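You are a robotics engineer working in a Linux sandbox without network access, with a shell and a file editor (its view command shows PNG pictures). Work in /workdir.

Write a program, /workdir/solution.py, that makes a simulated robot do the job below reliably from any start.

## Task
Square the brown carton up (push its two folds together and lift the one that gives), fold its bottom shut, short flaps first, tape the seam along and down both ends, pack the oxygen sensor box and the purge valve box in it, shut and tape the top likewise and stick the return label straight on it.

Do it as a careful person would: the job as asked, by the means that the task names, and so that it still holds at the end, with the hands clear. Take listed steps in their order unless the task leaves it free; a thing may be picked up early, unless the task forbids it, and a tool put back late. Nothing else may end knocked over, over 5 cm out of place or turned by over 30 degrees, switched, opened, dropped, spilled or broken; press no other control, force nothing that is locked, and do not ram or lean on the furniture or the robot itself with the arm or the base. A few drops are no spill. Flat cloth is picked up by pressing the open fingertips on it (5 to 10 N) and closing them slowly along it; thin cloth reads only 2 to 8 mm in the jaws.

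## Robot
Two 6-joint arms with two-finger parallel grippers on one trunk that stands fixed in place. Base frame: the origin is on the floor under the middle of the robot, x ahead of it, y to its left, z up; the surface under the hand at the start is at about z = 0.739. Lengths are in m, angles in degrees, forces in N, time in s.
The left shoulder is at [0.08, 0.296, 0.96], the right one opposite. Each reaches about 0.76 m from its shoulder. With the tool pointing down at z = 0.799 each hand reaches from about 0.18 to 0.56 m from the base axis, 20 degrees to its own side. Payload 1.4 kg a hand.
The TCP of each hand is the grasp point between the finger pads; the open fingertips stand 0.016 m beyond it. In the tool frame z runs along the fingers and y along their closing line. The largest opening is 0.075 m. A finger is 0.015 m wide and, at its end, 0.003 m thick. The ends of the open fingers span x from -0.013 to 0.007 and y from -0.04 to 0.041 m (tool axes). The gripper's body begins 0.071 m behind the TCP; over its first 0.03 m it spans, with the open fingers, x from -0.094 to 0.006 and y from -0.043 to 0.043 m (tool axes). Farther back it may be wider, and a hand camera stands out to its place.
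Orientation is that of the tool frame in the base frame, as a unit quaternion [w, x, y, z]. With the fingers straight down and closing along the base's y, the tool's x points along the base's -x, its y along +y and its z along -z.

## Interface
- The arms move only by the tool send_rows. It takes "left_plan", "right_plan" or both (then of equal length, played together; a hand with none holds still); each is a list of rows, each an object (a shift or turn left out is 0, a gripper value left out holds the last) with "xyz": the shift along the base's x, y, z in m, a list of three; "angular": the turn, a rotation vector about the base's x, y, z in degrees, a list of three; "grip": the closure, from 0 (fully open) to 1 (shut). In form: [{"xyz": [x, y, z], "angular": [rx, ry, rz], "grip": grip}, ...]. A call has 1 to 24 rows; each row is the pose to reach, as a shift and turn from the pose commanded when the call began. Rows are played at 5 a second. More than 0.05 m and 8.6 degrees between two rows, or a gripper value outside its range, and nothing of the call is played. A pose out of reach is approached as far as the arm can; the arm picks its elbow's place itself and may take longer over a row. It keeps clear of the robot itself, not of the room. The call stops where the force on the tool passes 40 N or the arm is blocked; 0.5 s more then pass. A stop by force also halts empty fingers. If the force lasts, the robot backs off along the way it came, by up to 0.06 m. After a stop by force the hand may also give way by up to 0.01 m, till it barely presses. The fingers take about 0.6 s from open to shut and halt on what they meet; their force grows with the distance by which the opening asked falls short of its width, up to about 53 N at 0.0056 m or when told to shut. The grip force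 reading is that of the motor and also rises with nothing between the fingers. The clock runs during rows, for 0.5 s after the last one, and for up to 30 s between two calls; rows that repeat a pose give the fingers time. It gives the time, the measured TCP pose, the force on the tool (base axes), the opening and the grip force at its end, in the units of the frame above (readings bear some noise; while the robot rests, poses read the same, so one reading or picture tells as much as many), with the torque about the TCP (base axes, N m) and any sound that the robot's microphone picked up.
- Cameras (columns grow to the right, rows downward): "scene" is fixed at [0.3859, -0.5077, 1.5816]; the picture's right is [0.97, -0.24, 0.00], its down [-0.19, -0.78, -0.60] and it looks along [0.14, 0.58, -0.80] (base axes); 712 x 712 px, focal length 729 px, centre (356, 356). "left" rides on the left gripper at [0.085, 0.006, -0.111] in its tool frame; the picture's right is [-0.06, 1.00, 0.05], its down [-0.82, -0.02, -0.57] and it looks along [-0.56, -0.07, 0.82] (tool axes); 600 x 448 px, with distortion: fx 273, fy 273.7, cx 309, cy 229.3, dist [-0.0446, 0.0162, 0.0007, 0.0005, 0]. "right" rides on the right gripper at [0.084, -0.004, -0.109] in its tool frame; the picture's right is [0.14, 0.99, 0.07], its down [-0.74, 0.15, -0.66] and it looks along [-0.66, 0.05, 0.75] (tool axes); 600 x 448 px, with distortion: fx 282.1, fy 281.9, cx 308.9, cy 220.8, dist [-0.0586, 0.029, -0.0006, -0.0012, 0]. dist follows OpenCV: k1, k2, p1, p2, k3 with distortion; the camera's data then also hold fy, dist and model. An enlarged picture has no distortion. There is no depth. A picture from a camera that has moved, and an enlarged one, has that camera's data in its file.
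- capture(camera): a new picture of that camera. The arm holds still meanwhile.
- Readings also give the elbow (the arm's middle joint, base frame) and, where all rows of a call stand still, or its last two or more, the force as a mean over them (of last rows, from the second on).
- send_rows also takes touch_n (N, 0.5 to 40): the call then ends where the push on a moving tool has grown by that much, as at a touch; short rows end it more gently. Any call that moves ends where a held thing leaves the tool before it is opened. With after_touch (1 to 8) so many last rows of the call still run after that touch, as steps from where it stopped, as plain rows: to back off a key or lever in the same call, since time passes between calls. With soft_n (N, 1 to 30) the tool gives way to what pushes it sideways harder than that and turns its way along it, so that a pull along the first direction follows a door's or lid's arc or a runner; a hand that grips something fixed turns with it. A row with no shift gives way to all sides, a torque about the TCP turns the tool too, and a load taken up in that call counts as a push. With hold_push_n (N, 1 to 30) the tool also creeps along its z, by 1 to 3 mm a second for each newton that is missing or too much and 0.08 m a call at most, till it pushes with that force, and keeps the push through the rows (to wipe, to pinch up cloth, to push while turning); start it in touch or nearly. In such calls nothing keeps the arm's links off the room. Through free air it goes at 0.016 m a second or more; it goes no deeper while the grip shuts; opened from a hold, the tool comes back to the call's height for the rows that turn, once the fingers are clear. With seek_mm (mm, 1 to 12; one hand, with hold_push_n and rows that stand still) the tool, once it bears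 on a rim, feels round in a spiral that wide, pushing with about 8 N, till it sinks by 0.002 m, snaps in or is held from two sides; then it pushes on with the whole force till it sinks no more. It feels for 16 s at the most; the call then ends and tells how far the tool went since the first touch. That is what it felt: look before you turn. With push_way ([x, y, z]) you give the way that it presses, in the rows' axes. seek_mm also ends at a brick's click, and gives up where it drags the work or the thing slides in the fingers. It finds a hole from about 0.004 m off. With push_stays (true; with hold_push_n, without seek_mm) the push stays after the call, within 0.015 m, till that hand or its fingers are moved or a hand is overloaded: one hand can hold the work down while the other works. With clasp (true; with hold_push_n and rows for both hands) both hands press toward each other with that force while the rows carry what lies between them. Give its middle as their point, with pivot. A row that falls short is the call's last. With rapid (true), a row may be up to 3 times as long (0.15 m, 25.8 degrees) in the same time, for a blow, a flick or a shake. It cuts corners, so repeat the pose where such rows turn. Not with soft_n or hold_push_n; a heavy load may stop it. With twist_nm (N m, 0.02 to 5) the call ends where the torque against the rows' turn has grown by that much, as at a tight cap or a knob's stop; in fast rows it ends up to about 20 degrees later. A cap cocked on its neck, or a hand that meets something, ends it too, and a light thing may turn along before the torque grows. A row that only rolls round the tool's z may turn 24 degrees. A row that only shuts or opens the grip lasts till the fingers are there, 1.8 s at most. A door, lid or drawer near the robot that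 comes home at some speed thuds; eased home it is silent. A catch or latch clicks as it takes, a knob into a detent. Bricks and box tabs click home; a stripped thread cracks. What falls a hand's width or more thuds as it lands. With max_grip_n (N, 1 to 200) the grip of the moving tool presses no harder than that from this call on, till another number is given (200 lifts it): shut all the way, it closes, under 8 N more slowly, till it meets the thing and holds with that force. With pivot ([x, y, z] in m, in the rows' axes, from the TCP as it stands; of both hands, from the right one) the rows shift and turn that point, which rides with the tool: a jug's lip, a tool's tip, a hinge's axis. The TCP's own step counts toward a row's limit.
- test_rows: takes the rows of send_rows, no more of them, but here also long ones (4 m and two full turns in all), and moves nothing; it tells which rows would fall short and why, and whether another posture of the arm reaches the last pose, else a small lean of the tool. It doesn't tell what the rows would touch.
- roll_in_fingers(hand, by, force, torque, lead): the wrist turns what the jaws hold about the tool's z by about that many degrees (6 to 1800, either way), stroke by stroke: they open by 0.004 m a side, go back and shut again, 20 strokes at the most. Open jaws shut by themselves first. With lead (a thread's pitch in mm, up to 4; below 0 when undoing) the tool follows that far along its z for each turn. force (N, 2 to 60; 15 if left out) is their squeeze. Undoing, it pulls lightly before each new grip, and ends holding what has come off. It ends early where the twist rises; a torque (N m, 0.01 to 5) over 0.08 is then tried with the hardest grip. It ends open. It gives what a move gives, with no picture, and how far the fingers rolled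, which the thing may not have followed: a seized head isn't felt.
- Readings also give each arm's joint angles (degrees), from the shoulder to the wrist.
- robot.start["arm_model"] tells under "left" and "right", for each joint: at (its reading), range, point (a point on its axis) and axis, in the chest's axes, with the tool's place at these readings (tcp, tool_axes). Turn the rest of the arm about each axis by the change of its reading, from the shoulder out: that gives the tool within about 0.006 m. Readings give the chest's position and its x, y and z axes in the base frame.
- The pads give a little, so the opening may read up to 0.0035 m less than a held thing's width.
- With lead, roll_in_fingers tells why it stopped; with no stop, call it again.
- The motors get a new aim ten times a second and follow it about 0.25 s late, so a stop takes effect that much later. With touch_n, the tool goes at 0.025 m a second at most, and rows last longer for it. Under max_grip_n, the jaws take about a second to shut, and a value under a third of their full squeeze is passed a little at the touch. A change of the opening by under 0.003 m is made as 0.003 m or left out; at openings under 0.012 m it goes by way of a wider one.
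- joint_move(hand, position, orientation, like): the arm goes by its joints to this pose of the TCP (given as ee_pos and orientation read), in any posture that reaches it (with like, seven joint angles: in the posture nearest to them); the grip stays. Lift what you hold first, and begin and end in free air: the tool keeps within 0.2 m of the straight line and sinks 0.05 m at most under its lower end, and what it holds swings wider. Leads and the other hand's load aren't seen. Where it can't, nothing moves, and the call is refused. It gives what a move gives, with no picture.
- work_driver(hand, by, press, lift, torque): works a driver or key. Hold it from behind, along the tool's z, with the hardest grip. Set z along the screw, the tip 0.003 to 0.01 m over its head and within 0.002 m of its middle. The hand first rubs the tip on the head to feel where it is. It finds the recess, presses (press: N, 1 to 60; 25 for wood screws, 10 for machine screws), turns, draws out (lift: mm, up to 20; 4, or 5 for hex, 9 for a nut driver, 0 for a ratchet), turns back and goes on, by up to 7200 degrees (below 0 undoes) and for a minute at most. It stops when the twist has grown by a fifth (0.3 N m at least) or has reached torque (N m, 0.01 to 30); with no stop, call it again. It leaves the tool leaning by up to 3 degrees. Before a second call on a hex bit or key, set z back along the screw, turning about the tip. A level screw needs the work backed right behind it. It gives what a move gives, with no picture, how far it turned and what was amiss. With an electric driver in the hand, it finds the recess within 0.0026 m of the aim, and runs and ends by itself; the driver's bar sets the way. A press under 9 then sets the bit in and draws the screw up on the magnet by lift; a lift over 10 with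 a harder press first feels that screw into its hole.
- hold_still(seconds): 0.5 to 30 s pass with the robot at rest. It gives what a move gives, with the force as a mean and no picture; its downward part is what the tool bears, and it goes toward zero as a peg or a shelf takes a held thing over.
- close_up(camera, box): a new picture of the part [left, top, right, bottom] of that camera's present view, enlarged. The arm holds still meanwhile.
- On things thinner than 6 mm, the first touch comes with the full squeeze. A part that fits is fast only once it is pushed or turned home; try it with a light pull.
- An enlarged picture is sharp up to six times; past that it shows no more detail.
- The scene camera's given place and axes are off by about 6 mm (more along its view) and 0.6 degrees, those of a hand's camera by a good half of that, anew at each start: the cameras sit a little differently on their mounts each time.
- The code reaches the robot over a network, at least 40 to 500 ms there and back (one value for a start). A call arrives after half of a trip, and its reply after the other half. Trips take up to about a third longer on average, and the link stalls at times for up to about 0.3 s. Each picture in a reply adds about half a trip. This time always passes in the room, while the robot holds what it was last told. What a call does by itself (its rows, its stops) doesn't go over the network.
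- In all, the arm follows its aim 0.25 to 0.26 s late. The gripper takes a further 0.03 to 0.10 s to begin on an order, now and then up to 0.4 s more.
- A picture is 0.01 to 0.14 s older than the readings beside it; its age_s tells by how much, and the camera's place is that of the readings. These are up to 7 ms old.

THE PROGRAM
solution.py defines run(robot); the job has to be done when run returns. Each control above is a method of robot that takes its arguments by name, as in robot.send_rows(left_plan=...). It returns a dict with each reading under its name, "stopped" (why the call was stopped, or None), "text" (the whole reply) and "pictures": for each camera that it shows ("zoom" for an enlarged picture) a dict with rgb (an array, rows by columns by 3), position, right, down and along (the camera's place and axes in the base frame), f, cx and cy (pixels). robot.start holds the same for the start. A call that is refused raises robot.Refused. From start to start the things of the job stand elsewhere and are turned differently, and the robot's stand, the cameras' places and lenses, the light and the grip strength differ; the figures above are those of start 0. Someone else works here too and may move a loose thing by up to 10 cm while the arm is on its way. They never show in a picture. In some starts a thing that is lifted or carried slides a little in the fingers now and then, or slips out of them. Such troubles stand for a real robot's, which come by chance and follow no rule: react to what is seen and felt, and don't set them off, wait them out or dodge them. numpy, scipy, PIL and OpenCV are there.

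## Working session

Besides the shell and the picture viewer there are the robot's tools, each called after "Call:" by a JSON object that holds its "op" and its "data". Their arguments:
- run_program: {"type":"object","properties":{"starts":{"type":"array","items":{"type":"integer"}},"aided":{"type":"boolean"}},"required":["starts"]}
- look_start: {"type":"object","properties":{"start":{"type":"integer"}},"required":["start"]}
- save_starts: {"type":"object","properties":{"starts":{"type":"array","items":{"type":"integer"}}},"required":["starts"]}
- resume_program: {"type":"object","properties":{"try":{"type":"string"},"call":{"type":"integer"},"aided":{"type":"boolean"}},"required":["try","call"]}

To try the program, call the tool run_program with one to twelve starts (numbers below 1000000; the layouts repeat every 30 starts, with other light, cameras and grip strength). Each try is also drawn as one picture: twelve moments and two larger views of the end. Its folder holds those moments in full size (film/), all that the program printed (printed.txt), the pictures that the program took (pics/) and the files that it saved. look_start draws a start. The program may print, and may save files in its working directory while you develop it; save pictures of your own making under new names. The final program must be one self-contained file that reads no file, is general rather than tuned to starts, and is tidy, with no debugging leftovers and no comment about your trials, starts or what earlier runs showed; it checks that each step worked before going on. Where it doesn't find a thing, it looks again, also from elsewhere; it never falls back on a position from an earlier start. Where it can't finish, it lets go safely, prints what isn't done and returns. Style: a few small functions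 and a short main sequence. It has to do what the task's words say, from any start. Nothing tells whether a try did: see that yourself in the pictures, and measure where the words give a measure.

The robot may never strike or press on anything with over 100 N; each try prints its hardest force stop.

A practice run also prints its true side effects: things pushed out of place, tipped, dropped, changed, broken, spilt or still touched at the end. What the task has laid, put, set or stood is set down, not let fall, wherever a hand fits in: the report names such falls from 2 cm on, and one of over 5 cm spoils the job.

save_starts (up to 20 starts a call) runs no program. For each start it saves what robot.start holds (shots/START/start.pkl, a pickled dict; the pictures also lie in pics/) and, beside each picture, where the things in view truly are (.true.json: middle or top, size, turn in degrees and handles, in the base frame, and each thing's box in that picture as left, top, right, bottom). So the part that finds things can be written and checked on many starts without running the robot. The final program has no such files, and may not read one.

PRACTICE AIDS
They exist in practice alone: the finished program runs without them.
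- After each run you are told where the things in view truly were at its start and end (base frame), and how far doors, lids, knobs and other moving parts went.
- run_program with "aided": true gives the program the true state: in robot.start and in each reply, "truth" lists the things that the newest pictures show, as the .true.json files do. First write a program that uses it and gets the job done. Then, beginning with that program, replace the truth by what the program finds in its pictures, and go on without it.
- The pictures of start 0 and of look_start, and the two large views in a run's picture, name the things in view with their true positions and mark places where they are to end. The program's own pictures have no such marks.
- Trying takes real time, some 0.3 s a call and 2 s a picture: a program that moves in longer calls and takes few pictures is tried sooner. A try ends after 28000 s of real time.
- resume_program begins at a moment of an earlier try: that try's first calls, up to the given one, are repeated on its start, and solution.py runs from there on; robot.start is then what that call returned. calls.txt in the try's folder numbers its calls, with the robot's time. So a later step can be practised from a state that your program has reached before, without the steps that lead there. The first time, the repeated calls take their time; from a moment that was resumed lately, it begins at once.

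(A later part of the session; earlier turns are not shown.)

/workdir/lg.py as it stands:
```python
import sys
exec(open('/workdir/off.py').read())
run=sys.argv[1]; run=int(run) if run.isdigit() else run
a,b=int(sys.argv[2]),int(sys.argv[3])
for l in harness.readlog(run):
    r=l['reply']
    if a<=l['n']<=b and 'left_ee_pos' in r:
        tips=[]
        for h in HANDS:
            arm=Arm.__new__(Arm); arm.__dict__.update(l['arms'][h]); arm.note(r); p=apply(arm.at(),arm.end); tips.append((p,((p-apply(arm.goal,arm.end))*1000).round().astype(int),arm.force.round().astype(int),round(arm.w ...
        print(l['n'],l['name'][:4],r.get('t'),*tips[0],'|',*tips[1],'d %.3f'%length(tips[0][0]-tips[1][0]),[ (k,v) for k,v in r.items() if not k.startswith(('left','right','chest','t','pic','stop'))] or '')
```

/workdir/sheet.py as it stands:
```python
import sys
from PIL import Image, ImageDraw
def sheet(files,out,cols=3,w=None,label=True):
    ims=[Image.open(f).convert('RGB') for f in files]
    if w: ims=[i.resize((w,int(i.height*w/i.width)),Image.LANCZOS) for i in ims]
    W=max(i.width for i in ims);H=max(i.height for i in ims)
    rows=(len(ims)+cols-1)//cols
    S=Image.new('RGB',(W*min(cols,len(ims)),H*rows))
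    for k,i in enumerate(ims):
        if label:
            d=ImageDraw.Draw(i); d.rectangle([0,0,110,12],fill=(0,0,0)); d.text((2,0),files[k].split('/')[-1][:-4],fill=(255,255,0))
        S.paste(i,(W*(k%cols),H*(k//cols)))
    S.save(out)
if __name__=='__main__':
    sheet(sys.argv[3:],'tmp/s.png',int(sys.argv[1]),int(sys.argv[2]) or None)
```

Call:
{"op": "resume_program", "data": {"try": "068_start0", "call": 350, "aided": true}}

```text
start 0: the program crashed; ended at 614 s after 66 calls; force stops 0; side effects: ship carton front top is still touched; ship carton back top is still touched; picture: runs/069_start0/film.png
truly, at the start (base frame, m): brown carton middle [0.465, -0.003, 0.741], turned -92.0 degrees; oxygen sensor box middle [0.473, 0.309, 0.757], turned 55.0 degrees; brown carton inside top [0.42, -0.001, 0.827], turned -92.0 degrees; purge valve box middle [0.351, 0.18, 0.76], turned -25.0 degrees; return label middle [0.58, 0.249, 0.814], turned -88.0 degrees; brown carton front bottom flap middle [0.371, 0.001, 0.741], turned to 0.0 degrees (shut 90.0, open 0.0); brown carton left bottom flap middle [0.376, 0.036, 0.748], turned to 0.0 degrees (shut 90.0, open 0.0); brown carton back bottom flap middle [0.364, -0.168, 0.751], turned to 0.0 degrees (shut 90.0, open 0.0); brown carton right bottom flap middle [0.366, -0.204, 0.744], turned to -0.0 degrees (shut 90.0, open 0.0); brown carton left wall middle [0.466, 0.033, 0.748], turned to 2.0 degrees (shut 90.0, open 0.0); brown carton back wall middle [0.458, -0.172, 0.751], turned to 178.0 degrees (shut 90.0, open 0.0); brown carton right wall middle [0.456, -0.208, 0.744], turned to 2.0 degrees (shut 90.0, open 0.0); brown carton left top flap middle [0.556, 0.029, 0.748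], turned to 0.0 degrees (shut 90.0, open 0.0); brown carton front top flap middle [0.558, -0.006, 0.741], turned to 0.0 degrees (shut 90.0, open 0.0); brown carton back top flap middle [0.551, -0.176, 0.751], turned to 0.0 degrees (shut 90.0, open 0.0); label feeder middle [0.606, 0.25, 0.776], turned -88.0 degrees
truly, at the end (base frame, m): brown carton middle [0.43, -0.025, 0.791], turned -60.0 degrees; oxygen sensor box middle [0.355, -0.062, 0.807], turned 27.0 degrees; purge valve box middle [0.355, -0.063, 0.767], turned -62.0 degrees; return label middle [0.58, 0.249, 0.814], turned -88.0 degrees; brown carton front top flap middle [0.411, -0.036, 0.879], turned to 29.9 degrees (shut 90.0, open 0.0); brown carton back top flap middle [0.313, -0.084, 0.842], turned to 90.4 degrees (shut 90.0, open 0.0); brown carton right top flap middle [0.394, -0.133, 0.831], turned to 99.3 degrees (shut 90.0, open 0.0); brown carton left top flap middle [0.312, 0.002, 0.833], turned to 96.3 degrees (shut 90.0, open 0.0); brown carton back wall middle [0.276, -0.106, 0.791], turned to 87.9 degrees (shut 90.0, open 0.0); brown carton front bottom flap middle [0.392, -0.046, 0.741], turned to 90.0 degrees (shut 90.0, open 0.0); brown carton back bottom flap middle [0.313, -0.084, 0.741], turned to 90.0 degrees (shut 90.0, open 0.0); brown carton right wall middle [0.413, -0.171, 0.791], turned to 92.1 degrees (shut 90.0, open 0.0); brown carton right bottom flap middle [0.393, -0.133, 0.744], turned to 89.7 degrees (shut 90.0, open 0.0); brown carton left bottom flap middle [0.312, 0.002, 0.744], turned to 89.7 degrees (shut 90.0, open 0.0); brown carton left wall middle [0.292, 0.04, 0.791], turned to 92.1 degrees (shut 90.0, open 0.0); label feeder middle [0.606, 0.25, 0.776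], turned -88.0 degrees
truly, parts that move: brown carton front bottom flap turns from 90 (shut) to 0 (open) degrees: 0 at the start, 0 to 90.2 on the way, 90 at the end; brown carton left bottom flap turns from 90 (shut) to 0 (open) degrees: 0 at the start, 0 to 89.9 on the way, 89.7 at the end; brown carton back bottom flap turns from 90 (shut) to 0 (open) degrees: 0 at the start, 0 to 90.2 on the way, 90 at the end; brown carton right bottom flap turns from 90 (shut) to 0 (open) degrees: -0 at the start, -0 to 89.9 on the way, 89.7 at the end; brown carton left wall turns from 90 (shut) to 0 (open) degrees: 2 at the start, 2 to 92.1 on the way, 92.1 at the end; brown carton back wall turns from 90 (shut) to 0 (open) degrees: 178 at the start, 87.9 to 178 on the way, 87.9 at the end; brown carton right wall turns from 90 (shut) to 0 (open) degrees: 2 at the start, 2 to 92.1 on the way, 92.1 at the end; brown carton left top flap turns from 90 (shut) to 0 (open) degrees: 0 at the start, 0 to 172 on the way, 96.3 at the end
pinch 0.0027
[358] braced: off [0 0 1] [-0.4 -0.3  0. ] open 88 flaps [ 0 99  0 96 90 90 90 90] F [ 7 -5  3] [ 0 -1  2]
[375] first: off [3 6 0] [ 0.2  0.1 -0.2] open 88 flaps [90 99  2 96 90 90 90 90] F [2 2 0] [2 0 5]
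Traceback (most recent call last):
  File "solution.py", line 4, in run
    ex(*resume(robot,*FROM))
    ~~^^^^^^^^^^^^^^^^^^^^^^
  File "<string>", line 8, in ex
  File "/workdir/src/i_flaps.py", line 129, in fold_long_flaps
    fold_braced(bench, right, left, 90, PUSH_RADIUS, 2, 0)
    ~~~~~~~~~~~^^^^^^^^^^^^^^^^^^^^^^^^^^^^^^^^^^^^^^^^^^^
  File "/workdir/src/i_flaps.py", line 97, in fold_braced
    bend(arms, [second], 0.4 * tilt, target, down=down * first.torque / radius, against=0.6)
    ~~~~^^^^^^^^^^^^^^^^^^^^^^^^^^^^^^^^^^^^^^^^^^^^^^^^^^^^^^^^^^^^^^^^^^^^^^^^^^^^^^^^^^^^
  File "/workdir/src/i_flaps.py", line 57, in bend
    raise Failed("a flap did not fold")
<run_path>.Failed: a flap did not fold
```

```bash
cd /workdir && python3 lg.py 69 376 416 | cut -d' ' -f1,4- | sed 's/ 0.0 |/ |/; s/ d 0.*//; s/  */ /g' | awk 'NR<22 || NR%3==0'; python3 sheet.py 2 600 $(ls runs/069_start0/film/* | tail -2); diff <(sed -n '/^def bend/,/^def plan_brace/p' src/i_flaps.py) /dev/null | wc -l
```

```text
376 [0.464 0.004 0.898] [ 9 10 0] [ 0 4 -1] 0.003 | [ 0.372 -0.057 0.843] [ -5 -4 -11] [ 0 0 12] 0.0
377 [ 0.459 -0.003 0.898] [4 3 0] [2 1 0] 0.037 | [ 0.372 -0.057 0.843] [ -5 -4 -11] [ 0 -1 11] 0.0
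378 [0.463 0.001 0.948] [ 1 -1 0] [-5 3 -2] 0.037 | [ 0.372 -0.057 0.843] [ -5 -4 -11] [ 1 0 12] 0.0
379 [0.493 0.022 0.942] [ 0 0 -2] [ 2 -1 2] | [ 0.372 -0.057 0.843] [ -5 -4 -11] [ 1 0 11] 0.0
380 [0.489 0.019 0.903] [ 0 0 -1] [ 5 -1 0] | [ 0.372 -0.057 0.843] [ -5 -4 -11] [ 1 -1 11] 0.0
381 [0.47 0.007 0.904] [2 1 0] [ 5 -1 1] | [ 0.372 -0.057 0.843] [ -5 -4 -11] [ 0 0 11] 0.0
382 [0.465 0.004 0.904] [4 2 0] [ 0 2 -1] | [ 0.372 -0.057 0.843] [ -5 -4 -11] [ 0 -1 10] 0.0
383 [0.461 0.001 0.903] [ 4 2 -1] [7 2 1] | [ 0.375 -0.058 0.843] [ -3 -4 -11] [ 0 0 11] 0.0
384 [ 0.435 -0.013 0.903] [-13 -7 0] [10 0 3] | [ 0.379 -0.06 0.842] [ 3 -7 -12] [ 0 0 10] 0.0
385 [ 0.437 -0.012 0.903] [-20 -11 -1] [2 1 0] | [ 0.379 -0.06 0.842] [ 8 -8 -12] [0 0 8] 0.0
386 [ 0.439 -0.009 0.901] [-27 -13 -2] [-4 1 -1] | [ 0.379 -0.06 0.842] [ 11 -10 -12] [3 0 8] 0.0
387 [ 0.441 -0.006 0.901] [-32 -13 -3] [-6 1 0] | [ 0.378 -0.06 0.842] [ 14 -11 -12] [4 0 7] 0.0
388 [ 0.442 -0.007 0.9 ] [-37 -15 -6] [-5 2 0] | [ 0.376 -0.06 0.842] [ 16 -13 -12] [ 5 -1 5] 0.0
389 [ 0.442 -0.007 0.895] [-34 -10 -9] [ 7 -1 1] | [ 0.375 -0.06 0.842] [ 18 -15 -12] [ 5 -1 5] 0.0
390 [ 0.441 -0.008 0.89 ] [-27 -4 -13] [ 7 -1 1] | [ 0.375 -0.06 0.842] [ 19 -16 -12] [ 4 -2 7] 0.0
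391 [ 0.44 -0.009 0.89 ] [-25 -1 -16] [6 0 2] | [ 0.374 -0.06 0.842] [ 20 -18 -12] [ 3 -3 7] 0.0
392 [ 0.439 -0.009 0.89 ] [-22 2 -19] [5 1 1] | [ 0.374 -0.06 0.842] [ 21 -20 -12] [ 2 -4 8] 0.0
393 [ 0.438 -0.01 0.89 ] [-20 5 -22] [6 2 1] | [ 0.374 -0.06 0.842] [ 22 -21 -12] [ 3 -4 8] 0.0
394 [ 0.438 -0.011 0.891] [-19 7 -25] [6 2 0] | [ 0.374 -0.06 0.842] [ 23 -23 -12] [ 2 -6 10] 0.0
395 [ 0.435 -0.012 0.89 ] [-12 13 -22] [7 4 0] | [ 0.373 -0.059 0.842] [ 23 -24 -12] [ 2 -6 9] 0.0
396 [ 0.433 -0.014 0.89 ] [ -9 16 -22] [7 4 3] | [ 0.373 -0.059 0.842] [ 23 -24 -12] [ 2 -4 8] 0.0
399 [ 0.433 -0.02 0.887] [ 11 23 -15] [9 5 4] | [ 0.373 -0.058 0.842] [ 24 -25 -12] [ 2 -6 11] 0.0
402 [ 0.416 -0.033 0.88 ] [15 16 -9] [9 2 6] | [ 0.363 -0.054 0.839] [ 15 -22 -15] [ 1 -6 10] 0.0
405 [ 0.414 -0.034 0.879] [12 4 0] [5 2 6] | [ 0.363 -0.051 0.839] [ -1 -10 -15] [-4 -3 12] 0.0
408 [ 0.421 -0.029 0.868] [29 4 6] [7 2 7] | [ 0.365 -0.052 0.838] [-14 -1 -16] [-4 0 13] 0.0
411 [ 0.42 -0.029 0.868] [44 6 12] [10 2 6] | [ 0.365 -0.053 0.839] [-26 7 -16] [-4 4 12] 0.0
414 [ 0.419 -0.032 0.862] [67 7 25] [11 3 8] | [ 0.364 -0.056 0.838] [-40 10 -16] [-6 3 14] 0.0
23
```

View /workdir/tmp/s.png

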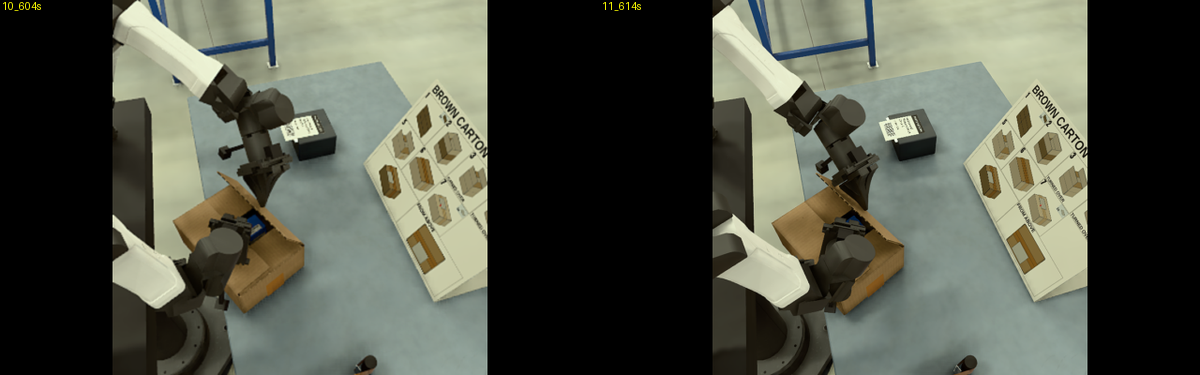

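```bash
cd /workdir && ls && wc -l src/*.py && cat src/a_geom.py src/b_arm.py
```

```text
__pycache__
dev.py
dry.py
exp.py
harness.py
lg.py
off.py
pics
runs
sheet.py
shots
solution.py
src
start0
tmp
v.sh
  121 src/a_geom.py
  230 src/b_arm.py
   55 src/c2_shapes.py
  127 src/c_camera.py
   18 src/d_survey.py
  108 src/e_fit.py
  103 src/f_plan.py
   91 src/g_bench.py
   95 src/h_turn.py
  136 src/i_flaps.py
   90 src/j_tape.py
   75 src/k_pack.py
 1249 total
import numpy as np
import cv2
from scipy.optimize import least_squares
from scipy.spatial.transform import Rotation

HANDS = ("left", "right")
X, Y, Z = np.eye(3)


class Failed(Exception):
    """A step of the job could not be done."""


# ------------------------------------- geometry (for single items and for stacks)

def vec(*values):
    return np.stack(np.broadcast_arrays(*values), axis=-1).astype(float)


def length(v):
    return np.linalg.norm(v, axis=-1)


def unit(v):
    return np.asarray(v, float) / length(v)[..., None]


def sind(degrees):
    return np.sin(np.radians(degrees))


def cosd(degrees):
    return np.cos(np.radians(degrees))


def angle_of(y, x):
    return np.degrees(np.arctan2(y, x))


def heading(v):
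    return angle_of(v[..., 1], v[..., 0])


def wrap(degrees, period=360.0):
    return (degrees + period / 2) % period - period / 2


def from_turn(turn):
    turn = np.radians(np.asarray(turn, float))
    return Rotation.from_rotvec(turn.reshape(-1, 3)).as_matrix().reshape(turn.shape + (3,))


def turn_of(R):
    return np.degrees(Rotation.from_matrix(R.reshape(-1, 3, 3)).as_rotvec()).reshape(R.shape[:-1])


def rot(axis, degrees):
    return from_turn(unit(axis) * np.asarray(degrees, float)[..., None])


def pose(p=(0, 0, 0), R=np.eye(3)):
    T = np.zeros(np.broadcast_shapes(np.shape(p)[:-1], R.shape[:-2]) + (4, 4))
    T[..., :3, :3], T[..., :3, 3], T[..., 3, 3] = R, p, 1
    return T


def turned(axis, degrees):
    return pose(R=rot(axis, degrees))


def inv(T):
    return np.linalg.inv(T)


def apply(T, points):
    """One pose on any points, or a stack of poses on one point."""
    return np.asarray(points, float) @ np.swapaxes(T[..., :3, :3], -1, -2) + T[..., :3, 3]


def shifted(T, shift):
    return pose(shift) @ T


def difference(T, origin):
    return np.r_[T[:3, 3] - origin[:3, 3], turn_of(T[:3, :3] @ origin[:3, :3].T)]


def blend(A, B, share):
    step = share * difference(B, A)
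    return pose(A[:3, 3] + step[:3], from_turn(step[3:]) @ A[:3, :3])


def aim(fingers, camera_side):
    """Tool axes with z along `fingers` and x as near to `camera_side` as that allows."""
    y = unit(np.cross(fingers, camera_side))
    z = np.broadcast_to(unit(fingers), y.shape)
    return np.stack([np.cross(y, z), y, z], axis=-1)


def fit(misses, start, spread, scales, guess=None):
    """Least squares that shrug off outliers, coarse to fine; `spread` tells how far `start` may be off."""
    x, spread = np.array(start if guess is None else guess, float), np.asarray(spread, float)
    for scale in scales:
        miss = misses(x)
        slope = np.column_stack([(misses(x + step) - miss) * 1e3 for step in np.diag(spread * 1e-3)])
        weight = 1 / (scale ** 2 + miss ** 2)
        normal = slope.T @ (slope * weight[:, None]) + np.eye(len(x))
        x -= spread * np.linalg.solve(normal, slope.T @ (miss * weight) + (x - start) / spread)
    return x


def search(cost, low, high, count=300, rounds=7):
    """The values between two bounds that cost least: tried at random, then ever closer around the best."""
    dice, low, high = np.random.default_rng(0), np.array(low, float), np.array(high, float)
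    tried = dice.uniform(low, high, (2 * count, len(low)))
    for k in range(rounds):
        costs = cost(tried)
        best = tried[np.argsort(costs)[:12]]
        scatter = dice.normal(size=(count, len(low))) * (high - low) * 0.14 * 0.65 ** k * dice.uniform(0.3, 1, (count, 1))
        tried = np.r_[best, np.clip(best[dice.integers(12, size=count)] + scatter, low, high)]
    return best[0], costs.min()


# ---------------------------------------------------------------- kinematics

SIDE = {"left": 1.0, "right": -1.0}
OTHER = {"left": "right", "right": "left"}
SHOULDER_AHEAD, UPPER_ARM, FOREARM, WRIST_LINK = 0.02, 0.264, vec(0.245, 0, 0.06), 0.074
WRIST_TO_TCP = vec(0.044, 0, 0.1663)
FINGER_END = vec(0, 0, 0.016)
TOOL_AT_ZERO = np.column_stack([-Z, Y, X])
JOINT_AXES = (Z, Y, Y, Y, -Z, X)
JOINT_LOW, JOINT_HIGH = vec(-148, -88, 2, -88, -88, -118), vec(173, 118, 175, 88, 88, 118)
LINK_MASSES = ((1, 1.4, (0, 0, 0.13)), (2, 1.0, (0.12, 0, 0.05)), (3, 0.45, (0.06, 0, 0.03)),
               (4, 0.4, (0.03, 0, 0)), (6, 0.65, (-0.03, 0, -0.09)))
JOINT_STIFFNESS = np.radians(vec(78, 78, 78, 10.5, 10.5, 10.5))


def arm_foot(hand):
    return vec(0.06, 0.3 * SIDE[hand], 0.96)


def link_frames(hand, q):
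    """Frames at the six joints and at the TCP; q is counted alike on both arms."""
    frames = [pose(arm_foot(hand))]
    shifts = (0 * X, SHOULDER_AHEAD * X, UPPER_ARM * Z, FOREARM, WRIST_LINK * X, 0 * X)
    for shift, axis, angle in zip(shifts, JOINT_AXES, np.moveaxis(q - vec(0, 0, 90, 0, 0, 0), -1, 0)):
        frames.append(frames[-1] @ pose(shift, rot(axis, angle)))
    return frames[1:] + [frames[-1] @ pose(TOOL_AT_ZERO @ WRIST_TO_TCP, TOOL_AT_ZERO)]


def tool_pose(hand, q):
    return link_frames(hand, q)[-1]


def solve_joints(hand, T):
    """Joint angles for a tool pose, and the degrees left to the nearest limit (below 0: out of reach)."""
    wrist = apply(T, -WRIST_TO_TCP) - arm_foot(hand)
    yaw = heading(wrist)
    R = rot(Z, -yaw) @ T[..., :3, :3] @ TOOL_AT_ZERO.T
    pitch = wrap(angle_of(-R[..., 2, 0], R[..., 0, 0]) - 60) + 60
    swing = -np.degrees(np.arcsin(np.clip(R[..., 1, 0], -1, 1)))
    roll = angle_of(-R[..., 1, 2], R[..., 1, 1])
    out = length(wrist[..., :2]) - SHOULDER_AHEAD - WRIST_LINK * cosd(pitch)
    up = wrist[..., 2] + WRIST_LINK * sind(pitch)
    span, fore = np.hypot(out, up), length(FOREARM)
    bend = np.degrees(np.arccos(np.clip((span ** 2 - UPPER_ARM ** 2 - fore ** 2) / (2 * UPPER_ARM * fore), -1, 1)))
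    lean = angle_of(out, up) - angle_of(fore * sind(bend), UPPER_ARM + fore * cosd(bend))
    elbow = bend + angle_of(FOREARM[2], FOREARM[0])
    q = vec(yaw, lean, elbow, pitch + 90 - lean - elbow, swing, roll)
    return q, np.minimum(np.minimum(q - JOINT_LOW, JOINT_HIGH - q).min(-1), (UPPER_ARM + fore - 0.002 - span) * 500)


def within_reach(hand, T):
    """The pose itself, or the nearest one that keeps the joints off their limits."""
    q, spare = solve_joints(hand, T)
    if spare >= 1:
        return T
    low, high = np.maximum(JOINT_LOW + 1.5, vec(-180, -180, 29, -180, -180, -180)), JOINT_HIGH - 1.5

    def miss(joints):
        return difference(tool_pose(hand, joints), T) * vec(1000, 1000, 1000, 0.5, 0.5, 0.5)

    return tool_pose(hand, least_squares(miss, np.clip(q, low + 1, high - 1), bounds=(low, high), xtol=1e-4).x)


def joint_torques(frames, point, force, link=5):
    """What a force at a point of a link does to the joints before it."""
    axes = np.array([F[:3, :3] @ axis for F, axis in zip(frames, JOINT_AXES)])
    levers = point - np.array([F[:3, 3] for F in frames[:6]])
    return np.sum(np.cross(levers, force) * axes, axis=1) * (np.arange(6) <= link)


def weight_torques(frames):
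    return sum(joint_torques(frames, apply(frames[link], at), -9.81 * mass * Z, link) for link, mass, at in LINK_MASSES)


def joint_give(load, way):
    """Degrees by which the links lie off their motors: they sag under load and have some play."""
    return (vec(0.04, 0.045, 0.01, 0.2, 0.25, 0.6) * load + vec(0, 0, 0, 0.08, 0.15, 0.03) * np.tanh(load / 0.05)
            - vec(0.18, 0.04, 0, 0, 0.04, 0.03) * way)


def joint_lag(load, way):
    """Degrees by which friction keeps the motors behind their aim."""
    return way * (vec(0.25, 0.23, 0.48, 0.18, 0.44, 0.4) + vec(0, 0.055, 0, 0.22, 0, 0) * abs(load)) \
        - vec(0, 0.018, 0.008, 0, 0, 0) * load


def read_joints(reply, hand):
    a, s = reply[hand + "_joint angles"], -SIDE[hand]
    return vec(s * a[0], a[1], a[3], a[4], s * (a[5] - 90), s * a[6])


def read_pose(reply, hand):
    w, x, y, z = reply[hand + "_orientation"]
    return pose(reply[hand + "_ee_pos"], Rotation.from_quat([x, y, z, w]).as_matrix())


def camera_pose(picture):
    axes = np.column_stack([picture[axis] for axis in ("right", "down", "along")])
    return pose(picture["position"], Rotation.from_matrix(axes).as_matrix())


# -------------------------------------------------------------------- motion

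def too_long(step):
    return length(step[:3]) > 0.0495 or length(step[3:]) > 8.55


class Arm:
    """What is known of one arm: its errors, where it is meant to be and what it was told."""

    def __init__(self, hand, reply):
        self.hand, self.zero, self.eye, self.stand = hand, np.zeros(6), np.eye(4), np.eye(4)
        self.way, self.trim, self.push = np.zeros(6), np.zeros(6), np.zeros(3)
        self.told = self.goal = read_pose(reply, hand)
        self.mount, self.unsure = np.eye(4), False
        self.carry()
        self.note(reply)

    def carry(self, weight=0.0, middle=FINGER_END, end=FINGER_END, balls=()):
        """Tells what the hand holds, in the tool's frame: its weight, its working end and its shape."""
        self.weight, self.middle, self.end, self.held = weight, middle, end, balls

    def burden(self, frames):
        return joint_torques(frames, apply(frames[6], self.middle), -self.weight * Z) \
            + joint_torques(frames, apply(frames[6], self.end), -self.push)

    def note(self, reply):
        self.read = read_pose(reply, self.hand)
        self.force, self.width = np.array(reply[self.hand + "_wrist_force"]), reply[self.hand + "_grip_width"]

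    def joints(self):
        """The links' true angles, but for the errors of their zeros."""
        q = solve_joints(self.hand, self.read)[0]
        frames = link_frames(self.hand, q)
        return q + joint_give(weight_torques(frames) + self.burden(frames), self.way)

    def at(self):
        return self.stand @ tool_pose(self.hand, self.joints() + self.zero)

    def tip(self):
        return apply(self.at(), self.end)

    def order_for(self, T, push):
        """The pose to ask for, so that the hand truly gets to T and pushes with that force there."""
        q, before = (solve_joints(self.hand, inv(self.stand) @ place)[0] for place in (T, self.goal))
        frames = link_frames(self.hand, q)
        self.way = np.clip(self.way + (q - before) / 0.12, -1, 1)
        self.goal, self.push = T, push
        burden = self.burden(frames)
        load = weight_torques(frames) + burden
        motors = q - self.zero - joint_give(load, self.way) + joint_lag(load, self.way) - burden / JOINT_STIFFNESS + self.trim
        return within_reach(self.hand, tool_pose(self.hand, motors))


class Arms(dict):
    """Moves the hands through true poses in the base frame."""

    def __init__(self, robot):
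        super().__init__({hand: Arm(hand, robot.start) for hand in HANDS})
        self.robot = robot

    def play(self, waiting, grips, options):
        """Sends rows of ordered poses; gives the reason if that was stopped."""
        hands = list(waiting[0])
        while waiting:
            origin = {hand: self[hand].told for hand in hands}
            plans, last = {hand: [] for hand in hands}, {hand: np.zeros(6) for hand in hands}
            while waiting and all(len(plans[hand]) < 24 and length(last[hand][3:]) < 160 for hand in hands):
                row = {hand: difference(T, origin[hand]) for hand, T in waiting[0].items()}
                if any(too_long(row[hand] - last[hand]) for hand in hands):
                    waiting.insert(0, {hand: blend(self[hand].told, T, 0.5) for hand, T in waiting[0].items()})
                    continue
                for hand, T in waiting.pop(0).items():
                    self[hand].told, last[hand] = T, row[hand]
                    closure = {"grip": float(grips[hand])} if grips and hand in grips else {}
                    plans[hand].append({"xyz": row[hand][:3].tolist(), "angular": row[hand][3:].tolist(), **closure})
            self.reply = self.robot.send_rows(**{hand + "_plan": rows for hand, rows in plans.items()}, **options)
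            before = {hand: arm.read for hand, arm in self.items()}
            for arm in self.values():
                arm.note(self.reply)
            stopped = self.reply["stopped"] or ("out of reach" if "out of reach" in self.reply["text"] else None)
            if stopped:
                for hand in HANDS if self.reply["stopped"] else hands:
                    arm = self[hand]
                    arm.told, arm.push = arm.read if hand in hands else before[hand], np.zeros(3)
                    arm.goal, arm.unsure = arm.at(), True
                return stopped
        return None

    def move(self, speed=0.15, spin=38.0, grips=None, push=None, left=None, right=None, **options):
        """Moves one hand or both through poses, in straight lines and in step with each other."""
        goals = {hand: [goal] if isinstance(goal, np.ndarray) else list(goal)
                 for hand, goal in zip(HANDS, (left, right)) if goal is not None}
        paths = {hand: [self[hand].goal] for hand in goals}
        for k in range(max(len(goal) for goal in goals.values())):
            legs = {hand: (paths[hand][-1], goal[min(k, len(goal) - 1)]) for hand, goal in goals.items()}
            gaps = [difference(B, A) for A, B in legs.values()]
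            seconds = max(max(length(gap[:3]) / speed, length(gap[3:]) / spin) for gap in gaps)
            steps = max(1, int(np.ceil(5 * seconds - 1e-6)))
            for hand, (A, B) in legs.items():
                paths[hand] += [blend(A, B, (i + 1) / steps) for i in range(steps)]
        orders = {}
        for hand, path in paths.items():
            forces = np.linspace(self[hand].push, (push or {}).get(hand, np.zeros(3)), len(path))
            orders[hand] = [self[hand].order_for(T, force) for T, force in zip(path[1:], forces[1:])]
        return self.play([dict(zip(orders, row)) for row in zip(*orders.values())], grips, options)

    def settle(self, hand):
        """In free air: takes out the offset that a stop may have left between the orders and the arm."""
        arm = self[hand]
        miss = difference(arm.at(), arm.goal)
        if arm.unsure:
            arm.unsure = False
            arm.told = pose(arm.told[:3, 3] + miss[:3], from_turn(miss[3:]) @ arm.told[:3, :3])
            note("settle", hand, 1000 * length(miss[:3]))
            self.move(**{hand: [arm.goal] * 2})

    def swing(self, grips=None, **goals):
        """Goes to poses through free air, turning all joints evenly."""
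        ends = {hand: [solve_joints(hand, T)[0] for T in (self[hand].goal, goal)] for hand, goal in goals.items()}
        steps = max(2, int(max(np.abs(b - a).max() for a, b in ends.values()) / 20) + 1)
        return self.move(0.22, 40, grips, **{
            hand: [tool_pose(hand, a + (b - a) * i / steps) for i in range(1, steps)] + [goals[hand]]
            for hand, (a, b) in ends.items()})

    def grip(self, hand, closure, **options):
        self.play([{hand: self[hand].told}], {hand: closure}, options)
        return self[hand].width
```

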